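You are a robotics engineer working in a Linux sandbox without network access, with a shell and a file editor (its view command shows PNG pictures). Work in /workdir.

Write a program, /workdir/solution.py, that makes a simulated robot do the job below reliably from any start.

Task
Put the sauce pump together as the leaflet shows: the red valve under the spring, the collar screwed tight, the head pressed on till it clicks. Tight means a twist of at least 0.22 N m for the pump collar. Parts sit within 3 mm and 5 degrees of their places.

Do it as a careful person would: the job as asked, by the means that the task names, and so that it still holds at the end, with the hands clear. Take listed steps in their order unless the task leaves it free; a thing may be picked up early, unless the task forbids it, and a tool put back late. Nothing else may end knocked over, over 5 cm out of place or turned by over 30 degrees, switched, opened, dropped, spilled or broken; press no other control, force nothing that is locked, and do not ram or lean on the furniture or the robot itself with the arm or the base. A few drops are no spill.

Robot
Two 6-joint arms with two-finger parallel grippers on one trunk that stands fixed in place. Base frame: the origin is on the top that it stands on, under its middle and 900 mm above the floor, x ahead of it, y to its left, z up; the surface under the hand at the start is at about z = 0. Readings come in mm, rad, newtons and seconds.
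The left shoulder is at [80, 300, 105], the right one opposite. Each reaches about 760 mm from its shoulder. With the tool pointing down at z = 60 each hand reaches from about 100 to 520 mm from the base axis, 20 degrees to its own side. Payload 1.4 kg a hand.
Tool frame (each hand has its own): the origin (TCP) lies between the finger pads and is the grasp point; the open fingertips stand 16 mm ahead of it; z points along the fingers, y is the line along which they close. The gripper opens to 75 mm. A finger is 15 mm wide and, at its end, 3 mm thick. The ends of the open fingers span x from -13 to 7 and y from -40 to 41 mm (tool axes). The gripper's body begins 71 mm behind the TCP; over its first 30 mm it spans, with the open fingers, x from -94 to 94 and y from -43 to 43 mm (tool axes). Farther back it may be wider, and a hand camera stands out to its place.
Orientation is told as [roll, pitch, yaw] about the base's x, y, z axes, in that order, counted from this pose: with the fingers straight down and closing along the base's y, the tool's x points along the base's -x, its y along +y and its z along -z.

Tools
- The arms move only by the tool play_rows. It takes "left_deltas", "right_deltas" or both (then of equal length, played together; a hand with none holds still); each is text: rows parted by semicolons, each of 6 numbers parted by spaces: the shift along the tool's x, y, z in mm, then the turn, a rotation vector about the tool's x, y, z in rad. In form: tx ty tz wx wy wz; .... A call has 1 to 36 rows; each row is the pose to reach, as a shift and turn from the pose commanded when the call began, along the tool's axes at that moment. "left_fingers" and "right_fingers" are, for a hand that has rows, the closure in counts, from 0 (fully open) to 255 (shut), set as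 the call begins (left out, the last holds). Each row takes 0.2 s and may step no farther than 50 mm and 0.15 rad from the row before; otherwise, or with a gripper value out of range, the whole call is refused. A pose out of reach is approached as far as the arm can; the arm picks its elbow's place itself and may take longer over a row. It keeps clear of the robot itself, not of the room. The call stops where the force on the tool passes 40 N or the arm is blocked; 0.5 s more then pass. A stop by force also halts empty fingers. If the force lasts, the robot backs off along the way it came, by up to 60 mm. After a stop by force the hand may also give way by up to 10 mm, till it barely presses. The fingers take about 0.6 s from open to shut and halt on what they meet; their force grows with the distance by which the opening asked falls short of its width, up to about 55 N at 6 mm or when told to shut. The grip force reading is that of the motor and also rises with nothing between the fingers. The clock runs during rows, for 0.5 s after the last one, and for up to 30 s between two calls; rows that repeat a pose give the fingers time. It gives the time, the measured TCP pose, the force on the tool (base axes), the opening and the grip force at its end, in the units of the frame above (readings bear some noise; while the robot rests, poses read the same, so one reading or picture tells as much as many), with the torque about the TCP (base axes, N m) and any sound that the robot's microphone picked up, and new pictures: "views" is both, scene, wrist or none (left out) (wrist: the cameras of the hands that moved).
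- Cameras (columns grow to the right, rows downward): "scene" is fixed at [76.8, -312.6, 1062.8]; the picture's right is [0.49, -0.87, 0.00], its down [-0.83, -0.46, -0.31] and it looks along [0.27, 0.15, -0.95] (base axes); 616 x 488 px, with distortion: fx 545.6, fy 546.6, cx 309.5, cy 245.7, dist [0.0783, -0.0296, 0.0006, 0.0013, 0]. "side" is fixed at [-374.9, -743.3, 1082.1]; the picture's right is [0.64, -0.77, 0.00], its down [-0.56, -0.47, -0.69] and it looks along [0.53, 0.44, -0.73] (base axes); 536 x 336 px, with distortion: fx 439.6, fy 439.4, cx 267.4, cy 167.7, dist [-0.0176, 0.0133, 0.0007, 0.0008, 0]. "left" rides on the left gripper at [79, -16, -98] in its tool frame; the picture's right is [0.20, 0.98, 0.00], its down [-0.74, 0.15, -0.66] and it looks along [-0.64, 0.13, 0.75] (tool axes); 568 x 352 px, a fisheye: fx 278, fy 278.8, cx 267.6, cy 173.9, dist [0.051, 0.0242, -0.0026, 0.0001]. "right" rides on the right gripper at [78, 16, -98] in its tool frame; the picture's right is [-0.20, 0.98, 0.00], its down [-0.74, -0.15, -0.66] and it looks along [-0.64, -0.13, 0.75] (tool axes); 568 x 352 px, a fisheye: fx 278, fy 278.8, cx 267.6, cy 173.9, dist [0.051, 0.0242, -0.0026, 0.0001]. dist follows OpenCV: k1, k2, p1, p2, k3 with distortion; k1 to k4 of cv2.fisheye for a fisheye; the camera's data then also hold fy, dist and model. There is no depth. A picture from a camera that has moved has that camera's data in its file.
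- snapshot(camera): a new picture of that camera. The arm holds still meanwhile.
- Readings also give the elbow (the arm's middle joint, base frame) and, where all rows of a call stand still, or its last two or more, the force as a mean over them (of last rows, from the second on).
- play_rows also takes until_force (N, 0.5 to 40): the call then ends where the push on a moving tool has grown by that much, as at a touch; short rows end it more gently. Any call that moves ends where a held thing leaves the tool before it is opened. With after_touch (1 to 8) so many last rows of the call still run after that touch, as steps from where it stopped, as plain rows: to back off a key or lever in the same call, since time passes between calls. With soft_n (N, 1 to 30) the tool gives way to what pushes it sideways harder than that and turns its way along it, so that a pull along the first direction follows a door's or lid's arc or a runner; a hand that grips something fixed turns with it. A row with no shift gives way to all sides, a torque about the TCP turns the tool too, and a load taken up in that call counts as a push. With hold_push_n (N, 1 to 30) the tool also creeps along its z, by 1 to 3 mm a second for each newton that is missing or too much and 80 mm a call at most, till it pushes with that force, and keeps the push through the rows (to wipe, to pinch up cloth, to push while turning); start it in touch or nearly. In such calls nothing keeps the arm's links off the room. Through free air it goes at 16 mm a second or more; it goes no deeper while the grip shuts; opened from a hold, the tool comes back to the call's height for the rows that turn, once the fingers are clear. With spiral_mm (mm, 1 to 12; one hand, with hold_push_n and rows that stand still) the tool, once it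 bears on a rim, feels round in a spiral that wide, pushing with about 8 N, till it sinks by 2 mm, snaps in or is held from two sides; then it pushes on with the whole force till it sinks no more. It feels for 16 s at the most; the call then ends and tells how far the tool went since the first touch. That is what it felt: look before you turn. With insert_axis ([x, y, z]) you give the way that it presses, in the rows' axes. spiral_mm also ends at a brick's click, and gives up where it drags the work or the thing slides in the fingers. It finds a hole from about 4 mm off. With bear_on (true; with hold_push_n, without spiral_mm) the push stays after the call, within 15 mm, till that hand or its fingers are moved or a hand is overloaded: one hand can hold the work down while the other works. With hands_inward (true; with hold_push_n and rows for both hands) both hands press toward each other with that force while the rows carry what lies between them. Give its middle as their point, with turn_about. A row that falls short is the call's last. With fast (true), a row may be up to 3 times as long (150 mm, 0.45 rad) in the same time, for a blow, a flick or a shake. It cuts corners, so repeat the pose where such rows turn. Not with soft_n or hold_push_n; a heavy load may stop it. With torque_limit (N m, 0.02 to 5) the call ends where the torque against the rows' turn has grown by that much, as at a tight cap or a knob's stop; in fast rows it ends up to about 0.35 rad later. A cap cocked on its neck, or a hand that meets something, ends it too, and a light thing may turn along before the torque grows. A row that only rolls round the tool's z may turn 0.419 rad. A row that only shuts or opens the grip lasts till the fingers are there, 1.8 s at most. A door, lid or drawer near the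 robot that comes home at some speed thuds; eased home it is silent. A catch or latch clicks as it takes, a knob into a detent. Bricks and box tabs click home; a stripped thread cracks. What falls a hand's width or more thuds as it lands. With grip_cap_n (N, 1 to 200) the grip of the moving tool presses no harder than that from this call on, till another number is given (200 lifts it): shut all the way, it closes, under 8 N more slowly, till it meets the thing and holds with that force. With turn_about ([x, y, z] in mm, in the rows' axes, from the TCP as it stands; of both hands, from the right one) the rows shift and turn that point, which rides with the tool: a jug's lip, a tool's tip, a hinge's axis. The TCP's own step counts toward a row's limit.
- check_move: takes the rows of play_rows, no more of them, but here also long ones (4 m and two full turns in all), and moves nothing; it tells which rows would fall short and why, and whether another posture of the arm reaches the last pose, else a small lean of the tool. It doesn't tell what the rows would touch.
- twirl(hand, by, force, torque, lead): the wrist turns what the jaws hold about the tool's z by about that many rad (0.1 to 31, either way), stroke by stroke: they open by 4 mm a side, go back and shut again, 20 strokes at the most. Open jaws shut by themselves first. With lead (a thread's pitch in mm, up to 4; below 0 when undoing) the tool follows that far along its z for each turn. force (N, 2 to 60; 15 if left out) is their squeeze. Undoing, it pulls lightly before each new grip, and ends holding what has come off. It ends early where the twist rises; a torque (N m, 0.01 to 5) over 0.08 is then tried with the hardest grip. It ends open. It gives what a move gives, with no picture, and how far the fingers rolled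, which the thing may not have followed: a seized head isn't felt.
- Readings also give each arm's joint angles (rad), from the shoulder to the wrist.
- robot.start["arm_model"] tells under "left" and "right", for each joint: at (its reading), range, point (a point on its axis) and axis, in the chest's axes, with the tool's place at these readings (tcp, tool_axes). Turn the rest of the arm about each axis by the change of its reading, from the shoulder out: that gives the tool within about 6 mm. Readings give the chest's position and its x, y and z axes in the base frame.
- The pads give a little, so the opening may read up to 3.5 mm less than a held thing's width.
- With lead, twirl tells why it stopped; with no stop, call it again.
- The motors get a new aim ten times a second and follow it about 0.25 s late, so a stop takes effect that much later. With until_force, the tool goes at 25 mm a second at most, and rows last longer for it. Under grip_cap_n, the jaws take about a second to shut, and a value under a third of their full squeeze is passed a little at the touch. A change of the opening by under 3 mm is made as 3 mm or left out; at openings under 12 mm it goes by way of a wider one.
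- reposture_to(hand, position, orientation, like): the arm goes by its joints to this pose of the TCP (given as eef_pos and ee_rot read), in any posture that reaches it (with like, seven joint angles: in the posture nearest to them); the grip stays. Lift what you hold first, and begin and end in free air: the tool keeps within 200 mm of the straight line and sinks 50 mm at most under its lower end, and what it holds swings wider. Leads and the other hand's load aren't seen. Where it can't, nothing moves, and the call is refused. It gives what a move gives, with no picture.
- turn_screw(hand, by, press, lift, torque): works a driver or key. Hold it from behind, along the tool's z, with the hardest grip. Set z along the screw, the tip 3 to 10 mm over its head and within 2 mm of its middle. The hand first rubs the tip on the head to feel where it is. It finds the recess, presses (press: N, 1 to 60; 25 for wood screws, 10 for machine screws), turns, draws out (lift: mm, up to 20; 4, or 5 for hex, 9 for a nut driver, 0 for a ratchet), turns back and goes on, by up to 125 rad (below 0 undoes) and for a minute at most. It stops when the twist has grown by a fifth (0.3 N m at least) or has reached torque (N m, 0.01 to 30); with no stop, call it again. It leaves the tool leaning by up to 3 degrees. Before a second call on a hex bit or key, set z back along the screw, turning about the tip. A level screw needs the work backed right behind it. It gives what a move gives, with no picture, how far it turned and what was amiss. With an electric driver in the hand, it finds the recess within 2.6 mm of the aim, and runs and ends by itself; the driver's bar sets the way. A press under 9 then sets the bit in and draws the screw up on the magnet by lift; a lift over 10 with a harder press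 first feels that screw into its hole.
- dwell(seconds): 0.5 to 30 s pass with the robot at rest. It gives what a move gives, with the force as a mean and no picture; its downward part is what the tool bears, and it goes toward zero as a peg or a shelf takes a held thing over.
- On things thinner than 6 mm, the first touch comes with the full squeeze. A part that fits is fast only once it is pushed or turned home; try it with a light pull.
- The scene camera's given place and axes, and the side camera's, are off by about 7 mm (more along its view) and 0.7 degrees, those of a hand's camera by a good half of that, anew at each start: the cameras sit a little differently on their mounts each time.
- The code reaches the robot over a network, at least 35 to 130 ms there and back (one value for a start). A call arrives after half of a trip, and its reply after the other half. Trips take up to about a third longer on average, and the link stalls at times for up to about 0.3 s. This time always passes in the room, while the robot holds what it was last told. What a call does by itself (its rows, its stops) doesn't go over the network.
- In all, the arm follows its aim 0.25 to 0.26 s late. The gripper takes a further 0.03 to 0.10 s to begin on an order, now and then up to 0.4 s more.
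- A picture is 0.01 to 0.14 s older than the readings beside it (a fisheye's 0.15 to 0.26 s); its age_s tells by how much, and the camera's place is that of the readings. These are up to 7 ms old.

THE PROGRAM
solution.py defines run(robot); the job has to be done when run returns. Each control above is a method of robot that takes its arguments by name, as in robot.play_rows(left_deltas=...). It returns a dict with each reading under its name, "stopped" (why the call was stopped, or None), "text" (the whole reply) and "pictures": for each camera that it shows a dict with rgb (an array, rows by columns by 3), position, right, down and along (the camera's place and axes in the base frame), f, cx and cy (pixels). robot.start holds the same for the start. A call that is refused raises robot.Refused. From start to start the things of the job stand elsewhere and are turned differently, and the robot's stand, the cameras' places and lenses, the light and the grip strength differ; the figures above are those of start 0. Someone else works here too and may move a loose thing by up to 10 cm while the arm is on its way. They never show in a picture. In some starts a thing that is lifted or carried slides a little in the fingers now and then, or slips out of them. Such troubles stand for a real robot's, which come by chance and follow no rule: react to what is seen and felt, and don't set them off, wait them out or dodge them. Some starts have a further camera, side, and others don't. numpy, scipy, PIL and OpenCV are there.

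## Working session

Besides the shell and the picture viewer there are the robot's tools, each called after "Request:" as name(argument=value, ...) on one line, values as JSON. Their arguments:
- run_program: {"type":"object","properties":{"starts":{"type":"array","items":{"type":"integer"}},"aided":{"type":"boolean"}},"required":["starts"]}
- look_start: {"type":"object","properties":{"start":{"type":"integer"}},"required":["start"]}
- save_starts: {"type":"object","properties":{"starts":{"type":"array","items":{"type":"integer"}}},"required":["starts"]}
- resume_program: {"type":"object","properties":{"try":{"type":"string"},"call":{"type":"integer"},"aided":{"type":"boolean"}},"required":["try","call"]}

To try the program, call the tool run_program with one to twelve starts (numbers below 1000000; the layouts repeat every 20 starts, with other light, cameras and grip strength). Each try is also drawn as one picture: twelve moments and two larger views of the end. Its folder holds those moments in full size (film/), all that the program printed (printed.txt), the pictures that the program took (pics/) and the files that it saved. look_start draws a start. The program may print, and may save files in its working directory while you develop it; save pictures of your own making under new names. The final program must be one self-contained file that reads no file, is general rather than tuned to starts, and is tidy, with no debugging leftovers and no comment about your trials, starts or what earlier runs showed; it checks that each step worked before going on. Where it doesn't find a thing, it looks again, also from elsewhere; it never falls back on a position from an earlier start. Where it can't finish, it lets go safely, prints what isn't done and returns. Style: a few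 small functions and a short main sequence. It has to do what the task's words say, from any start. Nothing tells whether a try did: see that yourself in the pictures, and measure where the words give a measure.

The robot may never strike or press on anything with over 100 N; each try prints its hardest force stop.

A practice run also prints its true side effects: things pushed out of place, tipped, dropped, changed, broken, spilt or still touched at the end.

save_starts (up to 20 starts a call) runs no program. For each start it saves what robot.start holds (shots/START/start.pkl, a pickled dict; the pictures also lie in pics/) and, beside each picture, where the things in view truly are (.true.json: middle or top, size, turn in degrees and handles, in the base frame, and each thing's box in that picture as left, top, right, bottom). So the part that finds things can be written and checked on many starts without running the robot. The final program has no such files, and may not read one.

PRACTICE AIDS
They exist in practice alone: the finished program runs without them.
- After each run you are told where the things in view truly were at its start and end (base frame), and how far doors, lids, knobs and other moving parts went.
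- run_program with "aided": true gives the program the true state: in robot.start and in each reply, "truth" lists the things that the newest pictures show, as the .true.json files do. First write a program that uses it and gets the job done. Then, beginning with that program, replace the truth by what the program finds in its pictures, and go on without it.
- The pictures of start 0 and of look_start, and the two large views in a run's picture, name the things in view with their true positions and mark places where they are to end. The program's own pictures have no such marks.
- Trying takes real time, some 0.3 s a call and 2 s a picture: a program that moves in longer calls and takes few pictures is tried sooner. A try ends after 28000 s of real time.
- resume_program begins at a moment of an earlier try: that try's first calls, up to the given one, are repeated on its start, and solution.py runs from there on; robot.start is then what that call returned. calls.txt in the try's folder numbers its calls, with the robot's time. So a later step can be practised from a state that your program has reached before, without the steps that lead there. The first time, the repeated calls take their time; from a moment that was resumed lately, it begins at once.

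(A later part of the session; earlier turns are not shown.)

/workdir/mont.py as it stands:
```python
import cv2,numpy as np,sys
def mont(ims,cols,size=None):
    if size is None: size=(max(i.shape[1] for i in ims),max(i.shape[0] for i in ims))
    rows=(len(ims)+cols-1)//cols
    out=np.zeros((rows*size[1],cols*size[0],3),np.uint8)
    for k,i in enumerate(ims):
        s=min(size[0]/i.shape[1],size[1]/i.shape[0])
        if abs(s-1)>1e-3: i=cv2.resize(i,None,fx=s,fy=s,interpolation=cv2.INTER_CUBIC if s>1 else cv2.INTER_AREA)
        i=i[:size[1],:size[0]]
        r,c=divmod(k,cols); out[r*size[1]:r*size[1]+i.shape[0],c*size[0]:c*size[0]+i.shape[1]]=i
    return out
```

```bash
cd /workdir; ls; wc -l src/*.py exp.py dev.py; cat src/a_core.py
```

```text
__pycache__
dev.py
exp.py
fit0.py
free.pkl
lib0.py
mont.py
old
pics
plot.py
runs
shots
solution.py
src
start0
t_cal.py
t_cal2.py
t_fix.py
t_free.py
t_j.py
t_l.py
t_plan.py
t_prof.py
t_reg.py
t_v.py
tbl.py
tbl.txt
v
  348 src/a_core.py
  190 src/b_shapes.py
   91 src/c_see.py
   97 src/d_calib.py
  118 src/e_plan.py
   44 src/f_job.py
  191 exp.py
   31 dev.py
 1110 total
"""Puts the sauce pump together: lid, barrel, valve, spring, plunger, collar, two rings and the head.

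Lengths are in mm and angles in rad. A pose is a 4x4 matrix in the base frame; most helpers also take stacks of them.
"""
import itertools
from dataclasses import dataclass, field, replace
from functools import cached_property

import cv2
import numpy as np
from numpy.linalg import inv, norm
from scipy.spatial import ConvexHull
from scipy.spatial.transform import Rotation

X, Y, Z = np.eye(3)
DEG = np.pi / 180


class Trouble(Exception):
    """A step did not work out."""


# ---------------------------------------------------------------- geometry

def shift(vector):
    vector = np.asarray(vector, float)
    pose = np.tile(np.eye(4), vector.shape[:-1] + (1, 1))
    pose[..., :3, 3] = vector
    return pose


def turn(axis, angle):
    vector = np.asarray(angle, float)[..., None] * axis
    pose = shift(0 * vector)
    pose[..., :3, :3] = Rotation.from_rotvec(vector.reshape(-1, 3)).as_matrix().reshape(vector.shape + (3,))
    return pose


def from_row(row):
    """The pose for a shift and a rotation vector."""
    return shift(row[..., :3]) @ turn(row[..., 3:], 1.0)


def to_row(pose):
    return np.concatenate([pose[..., :3, 3], Rotation.from_matrix(pose[..., :3, :3]).as_rotvec()], -1)


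def place(pose):
    return pose[..., :3, 3]


def yaw(pose):
    return np.arctan2(pose[..., 1, 0], pose[..., 0, 0])


def tilt(pose):
    return np.arccos(np.clip(pose[..., 2, 2], -1, 1))


def apply(pose, points):
    return points @ np.swapaxes(pose[..., :3, :3], -1, -2) + pose[..., None, :3, 3]


def unit(vector):
    return vector / np.maximum(norm(vector, axis=-1, keepdims=True), 1e-9)


def wrap(angle, period=2 * np.pi):
    return (angle + period / 2) % period - period / 2


def grid(*values):
    return [mesh.ravel() for mesh in np.meshgrid(*values, indexing="ij")]


def robust_step(residuals, x, rounds=8):
    """Improves x, whose prior is the unit normal, by one linearisation; residuals well over 0.5 count as outliers."""
    here = residuals(x)
    slopes = np.transpose([(residuals(x + 1e-3 * axis) - here) / 1e-3 for axis in np.eye(len(x))])
    step = 0 * x
    for _ in range(rounds):
        weighted = slopes.T * (1 / (1 + ((here + slopes @ step) / 0.5) ** 2))
        step = -np.linalg.solve(weighted @ slopes + np.eye(len(x)), weighted @ here + x)
    return x + step


def tool_pose(position, heading, lean, roll=0.0):
    """The fingers point down, swung by lean towards the compass direction heading."""
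    return shift(position) @ turn(Z, heading) @ turn(Y, np.pi - lean) @ turn(Z, roll)


# ---------------------------------------------------------------- kinematics

SIDES = {"left": 1, "right": -1}
LOWEST = np.array([-2.58, -1.535, 0.035, -1.535, 0.035, -2.059])
HIGHEST = np.array([2.58, 2.059, 3.054, 1.535, 3.106, 2.059])
BACKLASH = np.array([0.04, 0.03, 0, 0.1, 0.18, 0.18]) * DEG  # how far a joint trails its reading
STICTION = np.array([0.08, 0.2, 0.12, 0.56, 0.53, 0.55]) * DEG  # how far the reading trails the command
GAIN = [6]
UPPER_ARM, FOREARM, WRIST, HAND = np.array([[0, 0, 264], [-60, 0, 245], [0, 0, 73.7], [44, 0, 166.5]])


def links(side, joints):
    """Frames of shoulder, elbow, forearm's end, wrist and tool; side is 1 for the left arm and -1 for the right."""
    q = np.moveaxis(joints, -1, 0)
    shoulder = shift([60, 300 * side, 105]) @ turn(Z, -side * q[0]) @ shift(20 * X) @ turn(Y, q[1])
    elbow = shoulder @ shift(UPPER_ARM) @ turn(Y, q[2])
    forearm = elbow @ shift(FOREARM) @ turn(Y, q[3])
    wrist = forearm @ shift(WRIST) @ turn(X, side * (np.pi / 2 - q[4]))
    return shoulder, elbow, forearm, wrist, wrist @ turn(Z, -side * q[5]) @ shift(HAND)


def solve_joints(side, tool):
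    """Inverse kinematics; NaN where the arm is too short."""
    wrist = place(tool @ shift(-HAND)) - [60, 300 * side, 105]
    heading = np.arctan2(wrist[..., 1], wrist[..., 0])
    axes = turn(Z, -heading) @ tool
    pitch = np.arctan2(axes[..., 0, 2], axes[..., 2, 2]) % (2 * np.pi)
    out = norm(wrist[..., :2], axis=-1) - 20 - WRIST[2] * np.sin(pitch)
    up = wrist[..., 2] - WRIST[2] * np.cos(pitch)
    a, b, crank = norm(UPPER_ARM), norm(FOREARM), np.arctan2(FOREARM[0], FOREARM[2])
    cosine = (out ** 2 + up ** 2 - a * a - b * b) / (2 * a * b)
    bend = np.arccos(np.where(abs(cosine) <= 1, cosine, np.nan))
    shoulder = np.arctan2(out, up) - np.arctan2(b * np.sin(bend), a + b * cosine)
    return np.stack([-side * heading, shoulder, bend - crank, pitch - shoulder - bend + crank,
                     np.pi / 2 + side * np.arcsin(np.clip(axes[..., 1, 2], -1, 1)),
                     -side * np.arctan2(axes[..., 1, 0], axes[..., 1, 1])], -1)


# ---------------------------------------------------------------- cameras

def camera_pose(picture):
    pose = shift(picture["position"])
    pose[:3, :3] = Rotation.from_matrix(np.transpose([picture[key] for key in ("right", "down", "along")])).as_matrix()
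    return pose


@dataclass(eq=False)
class View:
    """A picture with its camera's pose and with the joints, tool poses and openings of both arms at that moment."""
    camera: str
    picture: dict
    pose: np.ndarray
    joints: dict
    hands: dict
    maps: dict = field(default_factory=dict)

    def project(self, points, pose=None):
        pose = self.pose if pose is None else pose
        x, y, z = np.moveaxis((points - place(pose)) @ pose[:3, :3], -1, 0)
        lens = self.picture
        if lens["model"] == "fisheye":
            radius = np.hypot(x, y) + 1e-9
            angle = np.minimum(np.arctan2(radius, z), 1.6)
            scale = angle * np.polyval([*lens["dist"][3::-1], 1], angle ** 2) / radius
            u, v = x * scale, y * scale
        else:
            k1, k2, p1, p2, k3 = lens["dist"]
            x, y = x / np.maximum(z, 1), y / np.maximum(z, 1)
            square = np.minimum(x * x + y * y, 1.5)
            scale = np.polyval([k3, k2, k1, 1], square)
            u = x * scale + 2 * p1 * x * y + p2 * (square + 2 * x * x)
            v = y * scale + 2 * p2 * x * y + p1 * (square + 2 * y * y)
        return np.stack([lens["f"] * u + lens["cx"], lens["fy"] * v + lens["cy"]], -1)

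    def rays(self, pixels):
        """Unit directions in the camera's frame."""
        lens = self.picture
        matrix = np.array([[lens["f"], 0, lens["cx"]], [0, lens["fy"], lens["cy"]], [0, 0, 1]])
        undistort = cv2.fisheye.undistortPoints if lens["model"] == "fisheye" else cv2.undistortPoints
        flat = undistort(np.array(pixels, float).reshape(-1, 1, 2), matrix, np.array(lens["dist"], float))[:, 0]
        return unit(np.c_[flat, np.ones(len(flat))])


def sample(image, pixels):
    """Interpolated values; NaN outside the picture."""
    flat = np.ascontiguousarray(pixels, np.float32).reshape(-1, 2)
    rows = np.resize(flat, (len(flat) // 512 + 1, 512, 2))
    values = cv2.remap(image, rows, None, cv2.INTER_LINEAR, borderValue=[np.nan] * 4)
    return values.reshape(-1, *image.shape[2:])[:len(flat)].reshape(pixels.shape[:-1] + image.shape[2:])


def pixels_across(view, points, outwards, along, pose=None):
    """Pixels of edge points, and the edge's unit normals in the picture on the side that outwards points to."""
    pixels, out, ahead = (view.project(points + 0.2 * step, pose) for step in (0, outwards, along))
    normals = unit(ahead - pixels)[..., ::-1] * [1, -1]
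    return pixels, normals * np.where(((out - pixels) * normals).sum(-1, keepdims=True) < 0, -1, 1)


def strongest_step(strength, offsets, spread):
    """For each row of edge strengths: the offset of the best peak near zero, and that peak's height."""
    strength = np.nan_to_num(strength)
    before, here, after = strength[:, :-2], strength[:, 1:-1], strength[:, 2:]
    peaks = np.where((here >= before) & (here > after) & (before != 0) & (after != 0), np.maximum(here, 0), 0)
    best = np.arange(len(peaks)), (np.sqrt(peaks) * np.exp(-0.5 * (offsets[1:-1] / spread) ** 2)).argmax(1)
    bulge = np.minimum(before[best] - 2 * here[best] + after[best], -1e-9)
    fraction = np.clip(0.5 * (before[best] - after[best]) / bulge, -0.5, 0.5)
    return offsets[1:-1][best[1]] + fraction * (offsets[1] - offsets[0]), peaks[best]


# ---------------------------------------------------------------- arms

class ArmModel:
    """How an arm and its camera truly lie at given readings.

    The error holds 6 joint offsets, 6 numbers for the camera's mount, the shoulder's sag and a shift of the base."""

    def __init__(self, side, mount, error):
        self.side, self.mount, self.error = side, mount @ from_row(error[6:12]), error
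        home = solve_joints(side, tool_pose([400, 297 * side, 130], 0, 0))
        wrong, right = place(links(side, np.array([home + self.offsets(home), home]))[-1])
        self.base = shift(error[13:] + right - wrong)

    def offsets(self, joints):
        return self.error[:6] + (self.error[12] + 0.002) * (np.sin(joints[..., 1:2]) - 0.3) * np.eye(6)[1]

    def links(self, joints):
        return [self.base @ link for link in links(self.side, joints + self.offsets(joints))]

    def tool(self, joints):
        return self.links(joints)[-1]

    def solve(self, tool):
        joints = solve_joints(self.side, inv(self.base) @ tool)
        return joints - self.offsets(joints - self.error[:6])


def room(joints):
    """How far these joints are from the nearest limit."""
    return np.nan_to_num(np.minimum(joints - LOWEST, HIGHEST - joints).min(-1), nan=-9)


class Arm:
    """One arm: its readings, and moves to true poses."""

    def __init__(self, rig, name, side):
        self.rig, self.name, self.side = rig, name, side
        self.read_joints = solve_joints(side, self.read_pose())
        self.slack, self.lead, self.asked = np.zeros((3, 6))
        self.drawn_mount = inv(self.read_pose()) @ camera_pose(rig.robot.start["pictures"][name])
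        self.model = ArmModel(side, self.drawn_mount, np.zeros(16))

    def reading(self, key):
        return np.array(self.rig.reply[f"{self.name}_{key}"])

    def read_pose(self):
        roll, pitch, heading = self.reading("ee_rot")
        return shift(self.reading("eef_pos")) @ turn(Z, heading) @ turn(Y, pitch) @ turn(X, roll) @ turn(Y, np.pi)

    def update(self):
        moved = solve_joints(self.side, self.read_pose()) - self.read_joints
        self.slack = np.clip(self.slack + moved, -BACKLASH, BACKLASH)
        self.lead = np.clip(self.lead + self.asked, -STICTION, STICTION) * (not self.rig.reply["stopped"])
        self.read_joints, self.asked = self.read_joints + moved, np.zeros(6)

    def joints(self):
        return self.read_joints - self.slack

    def pose(self):
        return self.model.tool(self.joints())

    def opening(self):
        return float(self.reading("opening"))

    def rows(self, path):
        """Text rows that lead through these joints, allowing for backlash and stiction."""
        most, extra = BACKLASH + STICTION, self.slack + self.lead
        commands = [self.joints() + extra]
        for step, joints in zip(np.diff([self.joints(), *path], axis=0), path):
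            extra = np.clip(extra + GAIN[0] * step, -most, most)
            commands.append(joints + extra)
        self.asked, tools = commands[-1] - commands[0], links(self.side, np.array(commands))[-1]
        return ";".join(" ".join(f"{value:.4f}" for value in row) for row in to_row(inv(tools[0]) @ tools[1:]))

    def play(self, path, opening=None, **options):
        options[self.name + "_deltas"] = self.rows(np.asarray(path))
        if opening is not None:
            options[self.name + "_fingers"] = int(round(255 * (1 - opening / 75)))
        return self.rig.call("play_rows", **options)

    def between(self, start, end, step=35.0):
        """Evenly spaced joints after start, up to end, close enough to be rows."""
        tools = links(self.side, np.linspace(start, end, 9))[-1]
        moves = to_row(inv(tools[:-1]) @ tools[1:])
        count = 8 * max(norm(moves[:, :3], axis=1).max() / step, norm(moves[:, 3:], axis=1).max() / 0.1)
        return np.linspace(start, end, int(count) + 2)[1:]

    def swing(self, *waypoints, **options):
        """Goes through these joints."""
        corners = [self.joints(), *waypoints]
        path = np.vstack([self.between(a, b) for a, b in zip(corners, corners[1:])] + 2 * [corners[-1]])
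        for begin in range(0, len(path), 36):
            reply = self.play(path[begin:begin + 36], **options)
            if reply["stopped"]:
                raise Trouble(f"the {self.name} arm was stopped on its way: {reply['stopped']}")

    def line(self, goal, step=15.0):
        """Joints along the straight way to a tool pose."""
        start = self.pose()
        move = to_row(inv(start) @ goal)
        count = min(34, int(max(norm(move[:3]) / step, norm(move[3:]) / 0.08)) + 1)
        path = self.model.solve(start @ from_row(np.linspace(0, 1, count + 1)[1:, None] * move))
        if np.isnan(path).any():
            raise Trouble(f"a place is out of the {self.name} arm's reach")
        return path

    def slide(self, goal, step=15.0, **options):
        path = self.line(goal, step)
        return self.play([*path, path[-1], path[-1]], **options)

    def nudge(self, move):
        """Shifts the tool's command; returns the part of the shift that the tool did not follow."""
        before = self.pose()
        self.slide(shift(move) @ before)
        return move - place(self.pose()) + place(before)

    def grip(self, opening, **options):
        return self.play([self.joints()] * 4, opening, **options)


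class Rig:
    """The robot with its newest readings."""

    def __init__(self, robot):
        self.robot, self.reply = robot, robot.start
        self.arms = {name: Arm(self, name, side) for name, side in SIDES.items()}
        self.scene_error = np.zeros(6)

    def call(self, control, **options):
        try:
            self.reply = getattr(self.robot, control)(**options)
        except self.robot.Refused as refusal:
            raise Trouble(f"{control} was refused: {refusal}") from refusal
        for arm in self.arms.values():
            arm.update()
        return self.reply

    def look(self, camera):
        picture = self.robot.snapshot(camera=camera)["pictures"][camera]
        if camera in self.arms:
            pose = self.arms[camera].pose() @ self.arms[camera].model.mount
        else:
            pose = camera_pose(picture) @ from_row(self.scene_error)
        return View(camera, picture, pose, {name: arm.joints() for name, arm in self.arms.items()},
                    {name: (arm.pose(), arm.opening()) for name, arm in self.arms.items()})

    def other(self, arm):
        return self.arms["right" if arm.name == "left" else "left"]
```

```bash
cd /workdir; cat src/b_shapes.py src/c_see.py
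```

```text
# ---------------------------------------------------------------- shapes

class Solid:
    """The convex hull of some corners, with points spread along its edges."""

    def __init__(self, corners, colour=None):
        self.corners, self.colour = np.array(corners, float), colour
        self.centre = self.corners.mean(0)
        self.radius = norm(self.corners - self.centre, axis=1).max()
        hull = ConvexHull(self.corners)
        self.planes, normals, samples = np.unique(hull.equations.round(5), axis=0), hull.equations[:, :3], []
        for face, k in zip(*np.nonzero(hull.neighbors > np.arange(len(normals))[:, None])):
            other = hull.neighbors[face, k]
            if normals[face] @ normals[other] < 0.9999:
                a, b = self.corners[np.delete(hull.simplices[face], k)]
                count = int(norm(b - a) / max(3, self.radius / 12)) + 1
                samples += [(a + (i + 0.5) / count * (b - a), (b - a) / count, normals[face], normals[other])
                            for i in range(count)]
        self.points, self.along, *self.faces = np.moveaxis(np.array(samples), 1, 0)

    @cached_property
    def skin(self):
        """Points spread over the surface."""
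        spacing, triangles = np.clip(self.radius / 9, 4, 14), self.corners[ConvexHull(self.corners).simplices]
        shares = np.array([(a, b, 24 - a - b) for a in range(25) for b in range(25 - a)]) / 24
        points = np.vstack([self.corners, *(shares @ triangles)])
        return points[np.unique(np.round(points / spacing), axis=0, return_index=True)[1]]

    def moved(self, pose):
        return Solid(apply(pose, self.corners), self.colour)

    def distance(self, points):
        """From outside a lower bound; negative inside."""
        distance = norm(points - self.centre, axis=-1) - self.radius
        near = distance < 30
        distance[near] = (points[near] @ self.planes[:, :3].T + self.planes[:, 3]).max(-1)
        return distance

    def hides(self, eye, points, depth=1.0):
        """Whether the line from the eye to each point, drawn out by depth, passes through the solid."""
        height = eye @ self.planes[:, :3].T + self.planes[:, 3] + 0.05
        slope = (points - eye) @ self.planes[:, :3].T + 1e-12
        enter = np.where(slope < 0, -height / slope, 0).max(-1)
        return np.maximum(enter, 0) < np.where(slope > 0, -height / slope, depth).min(-1).clip(None, depth)


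def slab(width, depth, corner, low, high, colour=None):
    """An upright block with rounded corners."""
    angles = (np.arange(32) + 0.5) * np.pi / 16
    round_ = np.c_[np.cos(angles), np.sin(angles)]
    rim = np.sign(round_) * [width / 2 - corner, depth / 2 - corner] + 1.002 * corner * round_
    return Solid([(*point, z) for point in rim for z in (low, high)], colour)


def disc(width, low, high, colour=None):
    return slab(width, width, width / 2, low, high, colour)


def box(x, y, z, colour=None):
    return Solid(list(itertools.product(x, y, z)), colour)


@dataclass(eq=False)
class Thing:
    name: str
    solids: list
    pose: np.ndarray = None
    berth: float = 1.0  # how wide a berth it is given, compared with other things

    def outline(self, poses, eye):
        """Where the coloured solids end as seen from the eye, for a stack of poses: for each colour the index of
        the pose and, in the thing's frame, the points, the outward directions and the steps along the edge."""
        eyes, found = place(inv(poses) @ shift(eye)), {}
        for solid in (solid for solid in self.solids if solid.colour):
            facing = [eyes @ normals.T > (normals * solid.points).sum(1) for normals in solid.faces]
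            index, k = np.nonzero(facing[0] != facing[1])
            for other in (other for other in self.solids if other is not solid):
                shown = ~other.hides(eyes[index], solid.points[k], 9 if other.colour == solid.colour else 1)
                index, k = index[shown], k[shown]
            found.setdefault(solid.colour, []).append((index, solid.points[k], sum(solid.faces)[k], solid.along[k]))
        return {colour: [np.concatenate(column) for column in zip(*pieces)] for colour, pieces in found.items()}

    def hides(self, eye, points):
        eye, points = place(inv(self.pose) @ shift(eye)), apply(inv(self.pose), points)
        return np.any([solid.hides(eye, points) for solid in self.solids], axis=0)

    def distance(self, points):
        local = apply(inv(self.pose), points)
        return np.min([solid.distance(local) for solid in self.solids], axis=0)

    def at(self, pose):
        return replace(self, pose=pose)


def clearance(movers, obstacles, enough=12.0):
    """The narrowest gap, counted in berths, for each pose in the movers' stacks of poses."""
    gaps = np.full(len(movers[0].pose), enough)
    pieces = [(mover.pose, solid) for mover in movers for solid in mover.solids]
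    centres = np.array([place(poses @ shift(solid.centre)) for poses, solid in pieces])
    for obstacle in obstacles:
        for (poses, solid), distance in zip(pieces, obstacle.distance(centres)):
            near = (distance - solid.radius < gaps * obstacle.berth) & (gaps > 0)
            if near.any():
                gap = obstacle.distance(apply(poses[near], solid.skin)).min(-1) / obstacle.berth
                gaps[near] = np.minimum(gaps[near], gap)
    return gaps


FINGER = np.array([(5.94, 0, 14.53), (5.94, 2.6, 14.53), (-6.11, 0, 14.53), (-6.11, 2.6, 14.53), (-18.63, 0, 0.53),
                   (-18.63, 4, 0.53), (6.57, 6.93, -12.85), (7.23, 16.75, -38), (7.3, 0, -57), (7.3, 16.75, -57),
                   (-66, 0, -57), (-66, 9, -57)])
FINGERS = [Solid(FINGER), Solid(FINGER * [1, -1, 1])]
PALM = box((-76, 26), (-46, 46), (-82, -57))
BODY = [disc(62, -135, -80).moved(shift(-44 * X)),
        box((-20, 70), (-22, 22), (-112, -88)), box((58, 98), (-36, 36), (-122, -80)),
        box((-80, -8), (-42, 42), (-200, -130))]


def hand(tool, opening):
    fingers = [Thing("finger", [finger], tool @ shift(sign * opening / 2 * Y)) for finger, sign in zip(FINGERS, (1, -1))]
    return fingers + [Thing("palm", [PALM], tool), Thing("body", BODY, tool)]


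def hands(view):
    """What of the grippers can get in a picture's way."""
    pieces = [(name, piece) for name in SIDES for piece in hand(*view.hands[name])]
    return [piece for name, piece in pieces if (name, piece.name) != (view.camera, "body")]


def limbs(arm, joints, opening):
    """The arm from the elbow on, as things."""
    _, elbow, forearm, _, tool = arm.model.links(joints)
    return hand(tool, opening) + [Thing("forearm", FOREARM_SOLIDS, elbow), Thing("wrist", WRIST_SOLIDS, forearm)]


FOREARM_SOLIDS = [box((-95, -25), (-35, 35), (-30, 245))]
WRIST_SOLIDS = [box((-38, 38), (-42, 42), (-35, 100))]
UPPER_ARM_SOLIDS = [box((-42, 42), (-48, 48), (-40, 305))]

BOARD_TOP = 12.0
BOARD = [slab(260, 620, 14, 0, BOARD_TOP, "blue")]
PLUNGER_SOCKET = np.array([75, -125, BOARD_TOP])


def fixtures(board):
    """What stands fast: the top, the board with its sockets, the robot's feet, and room for what is behind the board."""
    leaflet = Solid([(x, y, z) for x, z in ((168, 0), (320, 270), (420, 270), (420, 0)) for y in (-15, 470)])
    printer = Solid([(x, y, z) for x, z in ((165, 0), (165, 35), (205, 110), (400, 110), (400, 0)) for y in (-175, -15)])
    behind = [leaflet, printer, box((150, 400), (-620, -250), (0, 190)), box((-60, 160), (-560, -330), (0, 75)),
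              box((10, 135), (322, 550), (0, 105)), box((110, 400), (440, 800), (0, 330))]
    sockets = [disc(width, 0, height).moved(shift([x, y, BOARD_TOP]))
               for x, y, width, height in ((75, -125, 30, 8), (75, 125, 38, 16), (75, -200, 10, 14))]
    feet = [disc(width, 0, height).moved(shift([x, y, 0]))
            for x, y, width, height in ((0, 0, 110, 600), (60, 300, 110, 150), (60, -300, 110, 150))]
    return [Thing("top", [box((-300, 900), (-900, 900), (-50, 0))], np.eye(4), 0.3), replace(board, berth=0.3),
            Thing("behind", behind, board.pose), Thing("sockets", sockets, board.pose), Thing("feet", feet, np.eye(4))]


@dataclass(eq=False)
class Part(Thing):
    """A part of the pump; its frame lies in the middle of its underside. Heights on the pump count from the
    crock's underside, and the crock's label and the head's spout point along x."""
    grips: tuple = ()  # where it can be held: height and width, best first
    turns: int = 24  # in how many positions about its axis it is the same
    mouth: float = 0.0  # its height on the pump where it starts to go in
    free: float = 0.0  # the height from which it can be let go
    seat: float = 0.0  # its height when home
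    reversible: bool = False
    peg: bool = False  # it goes into a hole that the fingers cannot follow it into


def pump_parts():
    spout = disc(9.5, 0, 62, "brown").moved(shift(16 * Z) @ turn(Y, 90 * DEG))
    ring = dict(solids=[disc(24, 0, 12, "yellow")], grips=((11, 24), (13, 24), (6, 24)), reversible=True)
    parts = [
        Part("crock", [slab(112, 112, 10, 0, 100, "cream")], turns=1),
        Part("lid", [slab(114, 114, 10, 7, 10, "grey"), slab(100, 100, 8, 0, 7), disc(36, 10, 26)],
             grips=((22, 36), (24, 36)), turns=4, mouth=100, free=94, seat=94),
        Part("barrel", [disc(28, 0, 86, "white"), disc(35, 86, 96, "white")],
             grips=((92, 35), (68, 28), (50, 28), (32, 28)), mouth=120, free=103, seat=34, peg=True),
        Part("valve", [disc(21, 0, 16, "red")], grips=((17, 21), (15, 21), (8, 21)), mouth=130, free=126, seat=40, peg=True,
             reversible=True),
        Part("spring", [disc(20, 0, 46, "steel")], grips=((36, 20), (25, 20)), mouth=130, free=120, seat=56, peg=True, reversible=True),
        Part("plunger", [disc(21, 0, 16, "black"), disc(12, 16, 85), disc(6.5, 85, 95)],
             grips=((58, 12), (72, 12)), mouth=130, free=104, seat=102, peg=True),
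        Part("collar", [disc(46, 0, 26, "black")], grips=((17, 46), (21, 46), (13, 46)), mouth=175, free=121, seat=108),
        Part("first ring", **ring, mouth=187, free=178, seat=134),
        Part("second ring", **ring, mouth=187, free=178, seat=146),
        Part("head", [disc(34, 0, 24, "brown"), spout], grips=((14, 34), (18, 34)), turns=1, mouth=197, free=187, seat=187)]
    return {part.name: part for part in parts}
# ---------------------------------------------------------------- seeing

def ramp(value, low, high):
    return np.clip((value - low) / (high - low), 0, 1)


def likeness(view, colour):
    """For each pixel, from 0 to 1, how well it could be a surface of that colour."""
    if colour not in view.maps:
        red, green, blue = np.moveaxis(cv2.GaussianBlur(view.picture["rgb"].astype(np.float32), (0, 0), 0.7) + 6, -1, 0)
        view.maps[colour] = ramp(np.log(blue / red), 0.0, 0.35).astype(np.float32)
    return view.maps[colour]


def shown(view, points, covers):
    """Whether the points lie in the picture with none of the covers before them."""
    pixels, (rows, columns, _) = view.project(points), view.picture["rgb"].shape
    inside = (pixels > 3).all(-1) & (pixels < [columns - 4, rows - 4]).all(-1)
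    for cover in covers + hands(view):
        inside[inside] = ~cover.hides(place(view.pose), points[inside])
    return inside


def edge_matches(view, thing, covers, spread):
    """Looks for a thing's outline within about spread mm of where it is expected. Returns the points in the thing's
    frame, the edge's normals in the picture, how far along them each edge was found, and weights."""
    matches = [(np.zeros((0, 3)), np.zeros((0, 2)), np.zeros(0), np.zeros(0))]
    image = view.maps.setdefault("linear", (view.picture["rgb"].astype(np.float32) / 255) ** 1.5)
    for colour, (_, local, outwards, along) in thing.outline(thing.pose[None], place(view.pose)).items():
        points, outwards, along = apply(thing.pose, local), outwards @ thing.pose[:3, :3].T, along @ thing.pose[:3, :3].T
        kept = shown(view, points, covers) & shown(view, points + 1.5 * unit(outwards), covers)
        if kept.sum() < 3:
            continue
        pixels, normals = pixels_across(view, points[kept], outwards[kept], unit(along[kept]))
        reach = max(1.5, spread * view.picture["f"] / np.median(norm(points[kept] - place(view.pose), axis=1)))
        offsets = np.arange(-2 * reach - 2, 2 * reach + 2.1, 0.5)
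        lines = pixels[:, None] + offsets[:, None] * normals[:, None]
        beside = normals[:, None, ::-1] * [1, -1]
        profiles = sum(sample(image, lines + k * beside) for k in (-1, 0, 1)) / 3
        step = (sample(likeness(view, colour), lines - 2 * normals[:, None])
                - sample(likeness(view, colour), lines + 2 * normals[:, None]))
        change = norm(np.gradient(profiles, axis=1), axis=-1) / (norm(profiles, axis=-1) + 0.3)
        found, strength = strongest_step(change * (ramp(step, 0.05, 0.6) + 1e-3), offsets, reach)
        matches.append((local[kept], normals, (pixels * normals).sum(1) + found, ramp(strength, 0.003, 0.03) / reach))
    return [np.concatenate(column) for column in zip(*matches)]


def edge_errors(view, match, pose, camera=None):
    points, normals, found, weights = match
    return weights * ((view.project(apply(pose, points), camera) * normals).sum(-1) - found)


def contrast(views, thing, poses, moves, covers, band):
    """For each pose and each move of it: how well the outline parts the thing's colour from other colours."""
    total, length = np.zeros((len(poses), len(moves))), np.zeros((len(poses), 1))
    for view in views:
        centre = place(poses).mean(0)
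        scale = view.picture["f"] / norm(centre - place(view.pose))
        for colour, (index, *edge) in thing.outline(poses, place(view.pose)).items():
            points, outwards, along = (np.einsum("nab,nb->na", poses[index, :3, :3], column) for column in edge)
            points += place(poses)[index]
            kept = shown(view, points, covers)
            index, points, outwards, along = index[kept], points[kept], outwards[kept], along[kept]
            pixels, normals = pixels_across(view, points, outwards, unit(along))
            slopes = np.stack([view.project(points + axis) - pixels for axis in (X, Y, Z)], 1)
            weights = norm(np.einsum("na,nab->nb", along, slopes), axis=1)
            moved = (pixels[:, None] + moves @ slopes).astype(np.float32)
            aside = (max(1.2, band * scale) * normals[:, None]).astype(np.float32)
            steps = np.nan_to_num(sample(likeness(view, colour), moved - aside) - sample(likeness(view, colour), moved + aside))
            gather = (index == np.arange(len(poses))[:, None]) * weights
            total, length = total + gather @ steps, length + gather.sum(1, keepdims=True)
    return total / (length + 0.1 * length.max() + 5)


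def best_pose(views, thing, poses, reach, step, covers=()):
    """The best of these poses, each tried on a level grid around its place; and its contrast."""
    across = np.arange(-reach, reach + 0.1, step)
    moves = np.transpose(grid(across, across, [0]))
    scores = contrast(views, thing, poses, moves, list(covers), 0.7 * step)
    pose, move = np.unravel_index(scores.argmax(), scores.shape)
    return shift(moves[move]) @ poses[pose], scores.max()


def find_board(scene):
    board = Thing("board", BOARD, shift([330, 0, 0]))
    board.pose = max((best_pose([scene], board, shift([[0, y, 0]]) @ board.pose, 100, 10) for y in range(-400, 401, 200)),
                     key=lambda result: result[1])[0]
    board.pose, score = best_pose([scene], board, board.pose @ turn(Z, np.arange(-10, 11) * DEG), 21, 3)
    if score < 0.3:
        raise Trouble("the board is not in sight")
    return board
```

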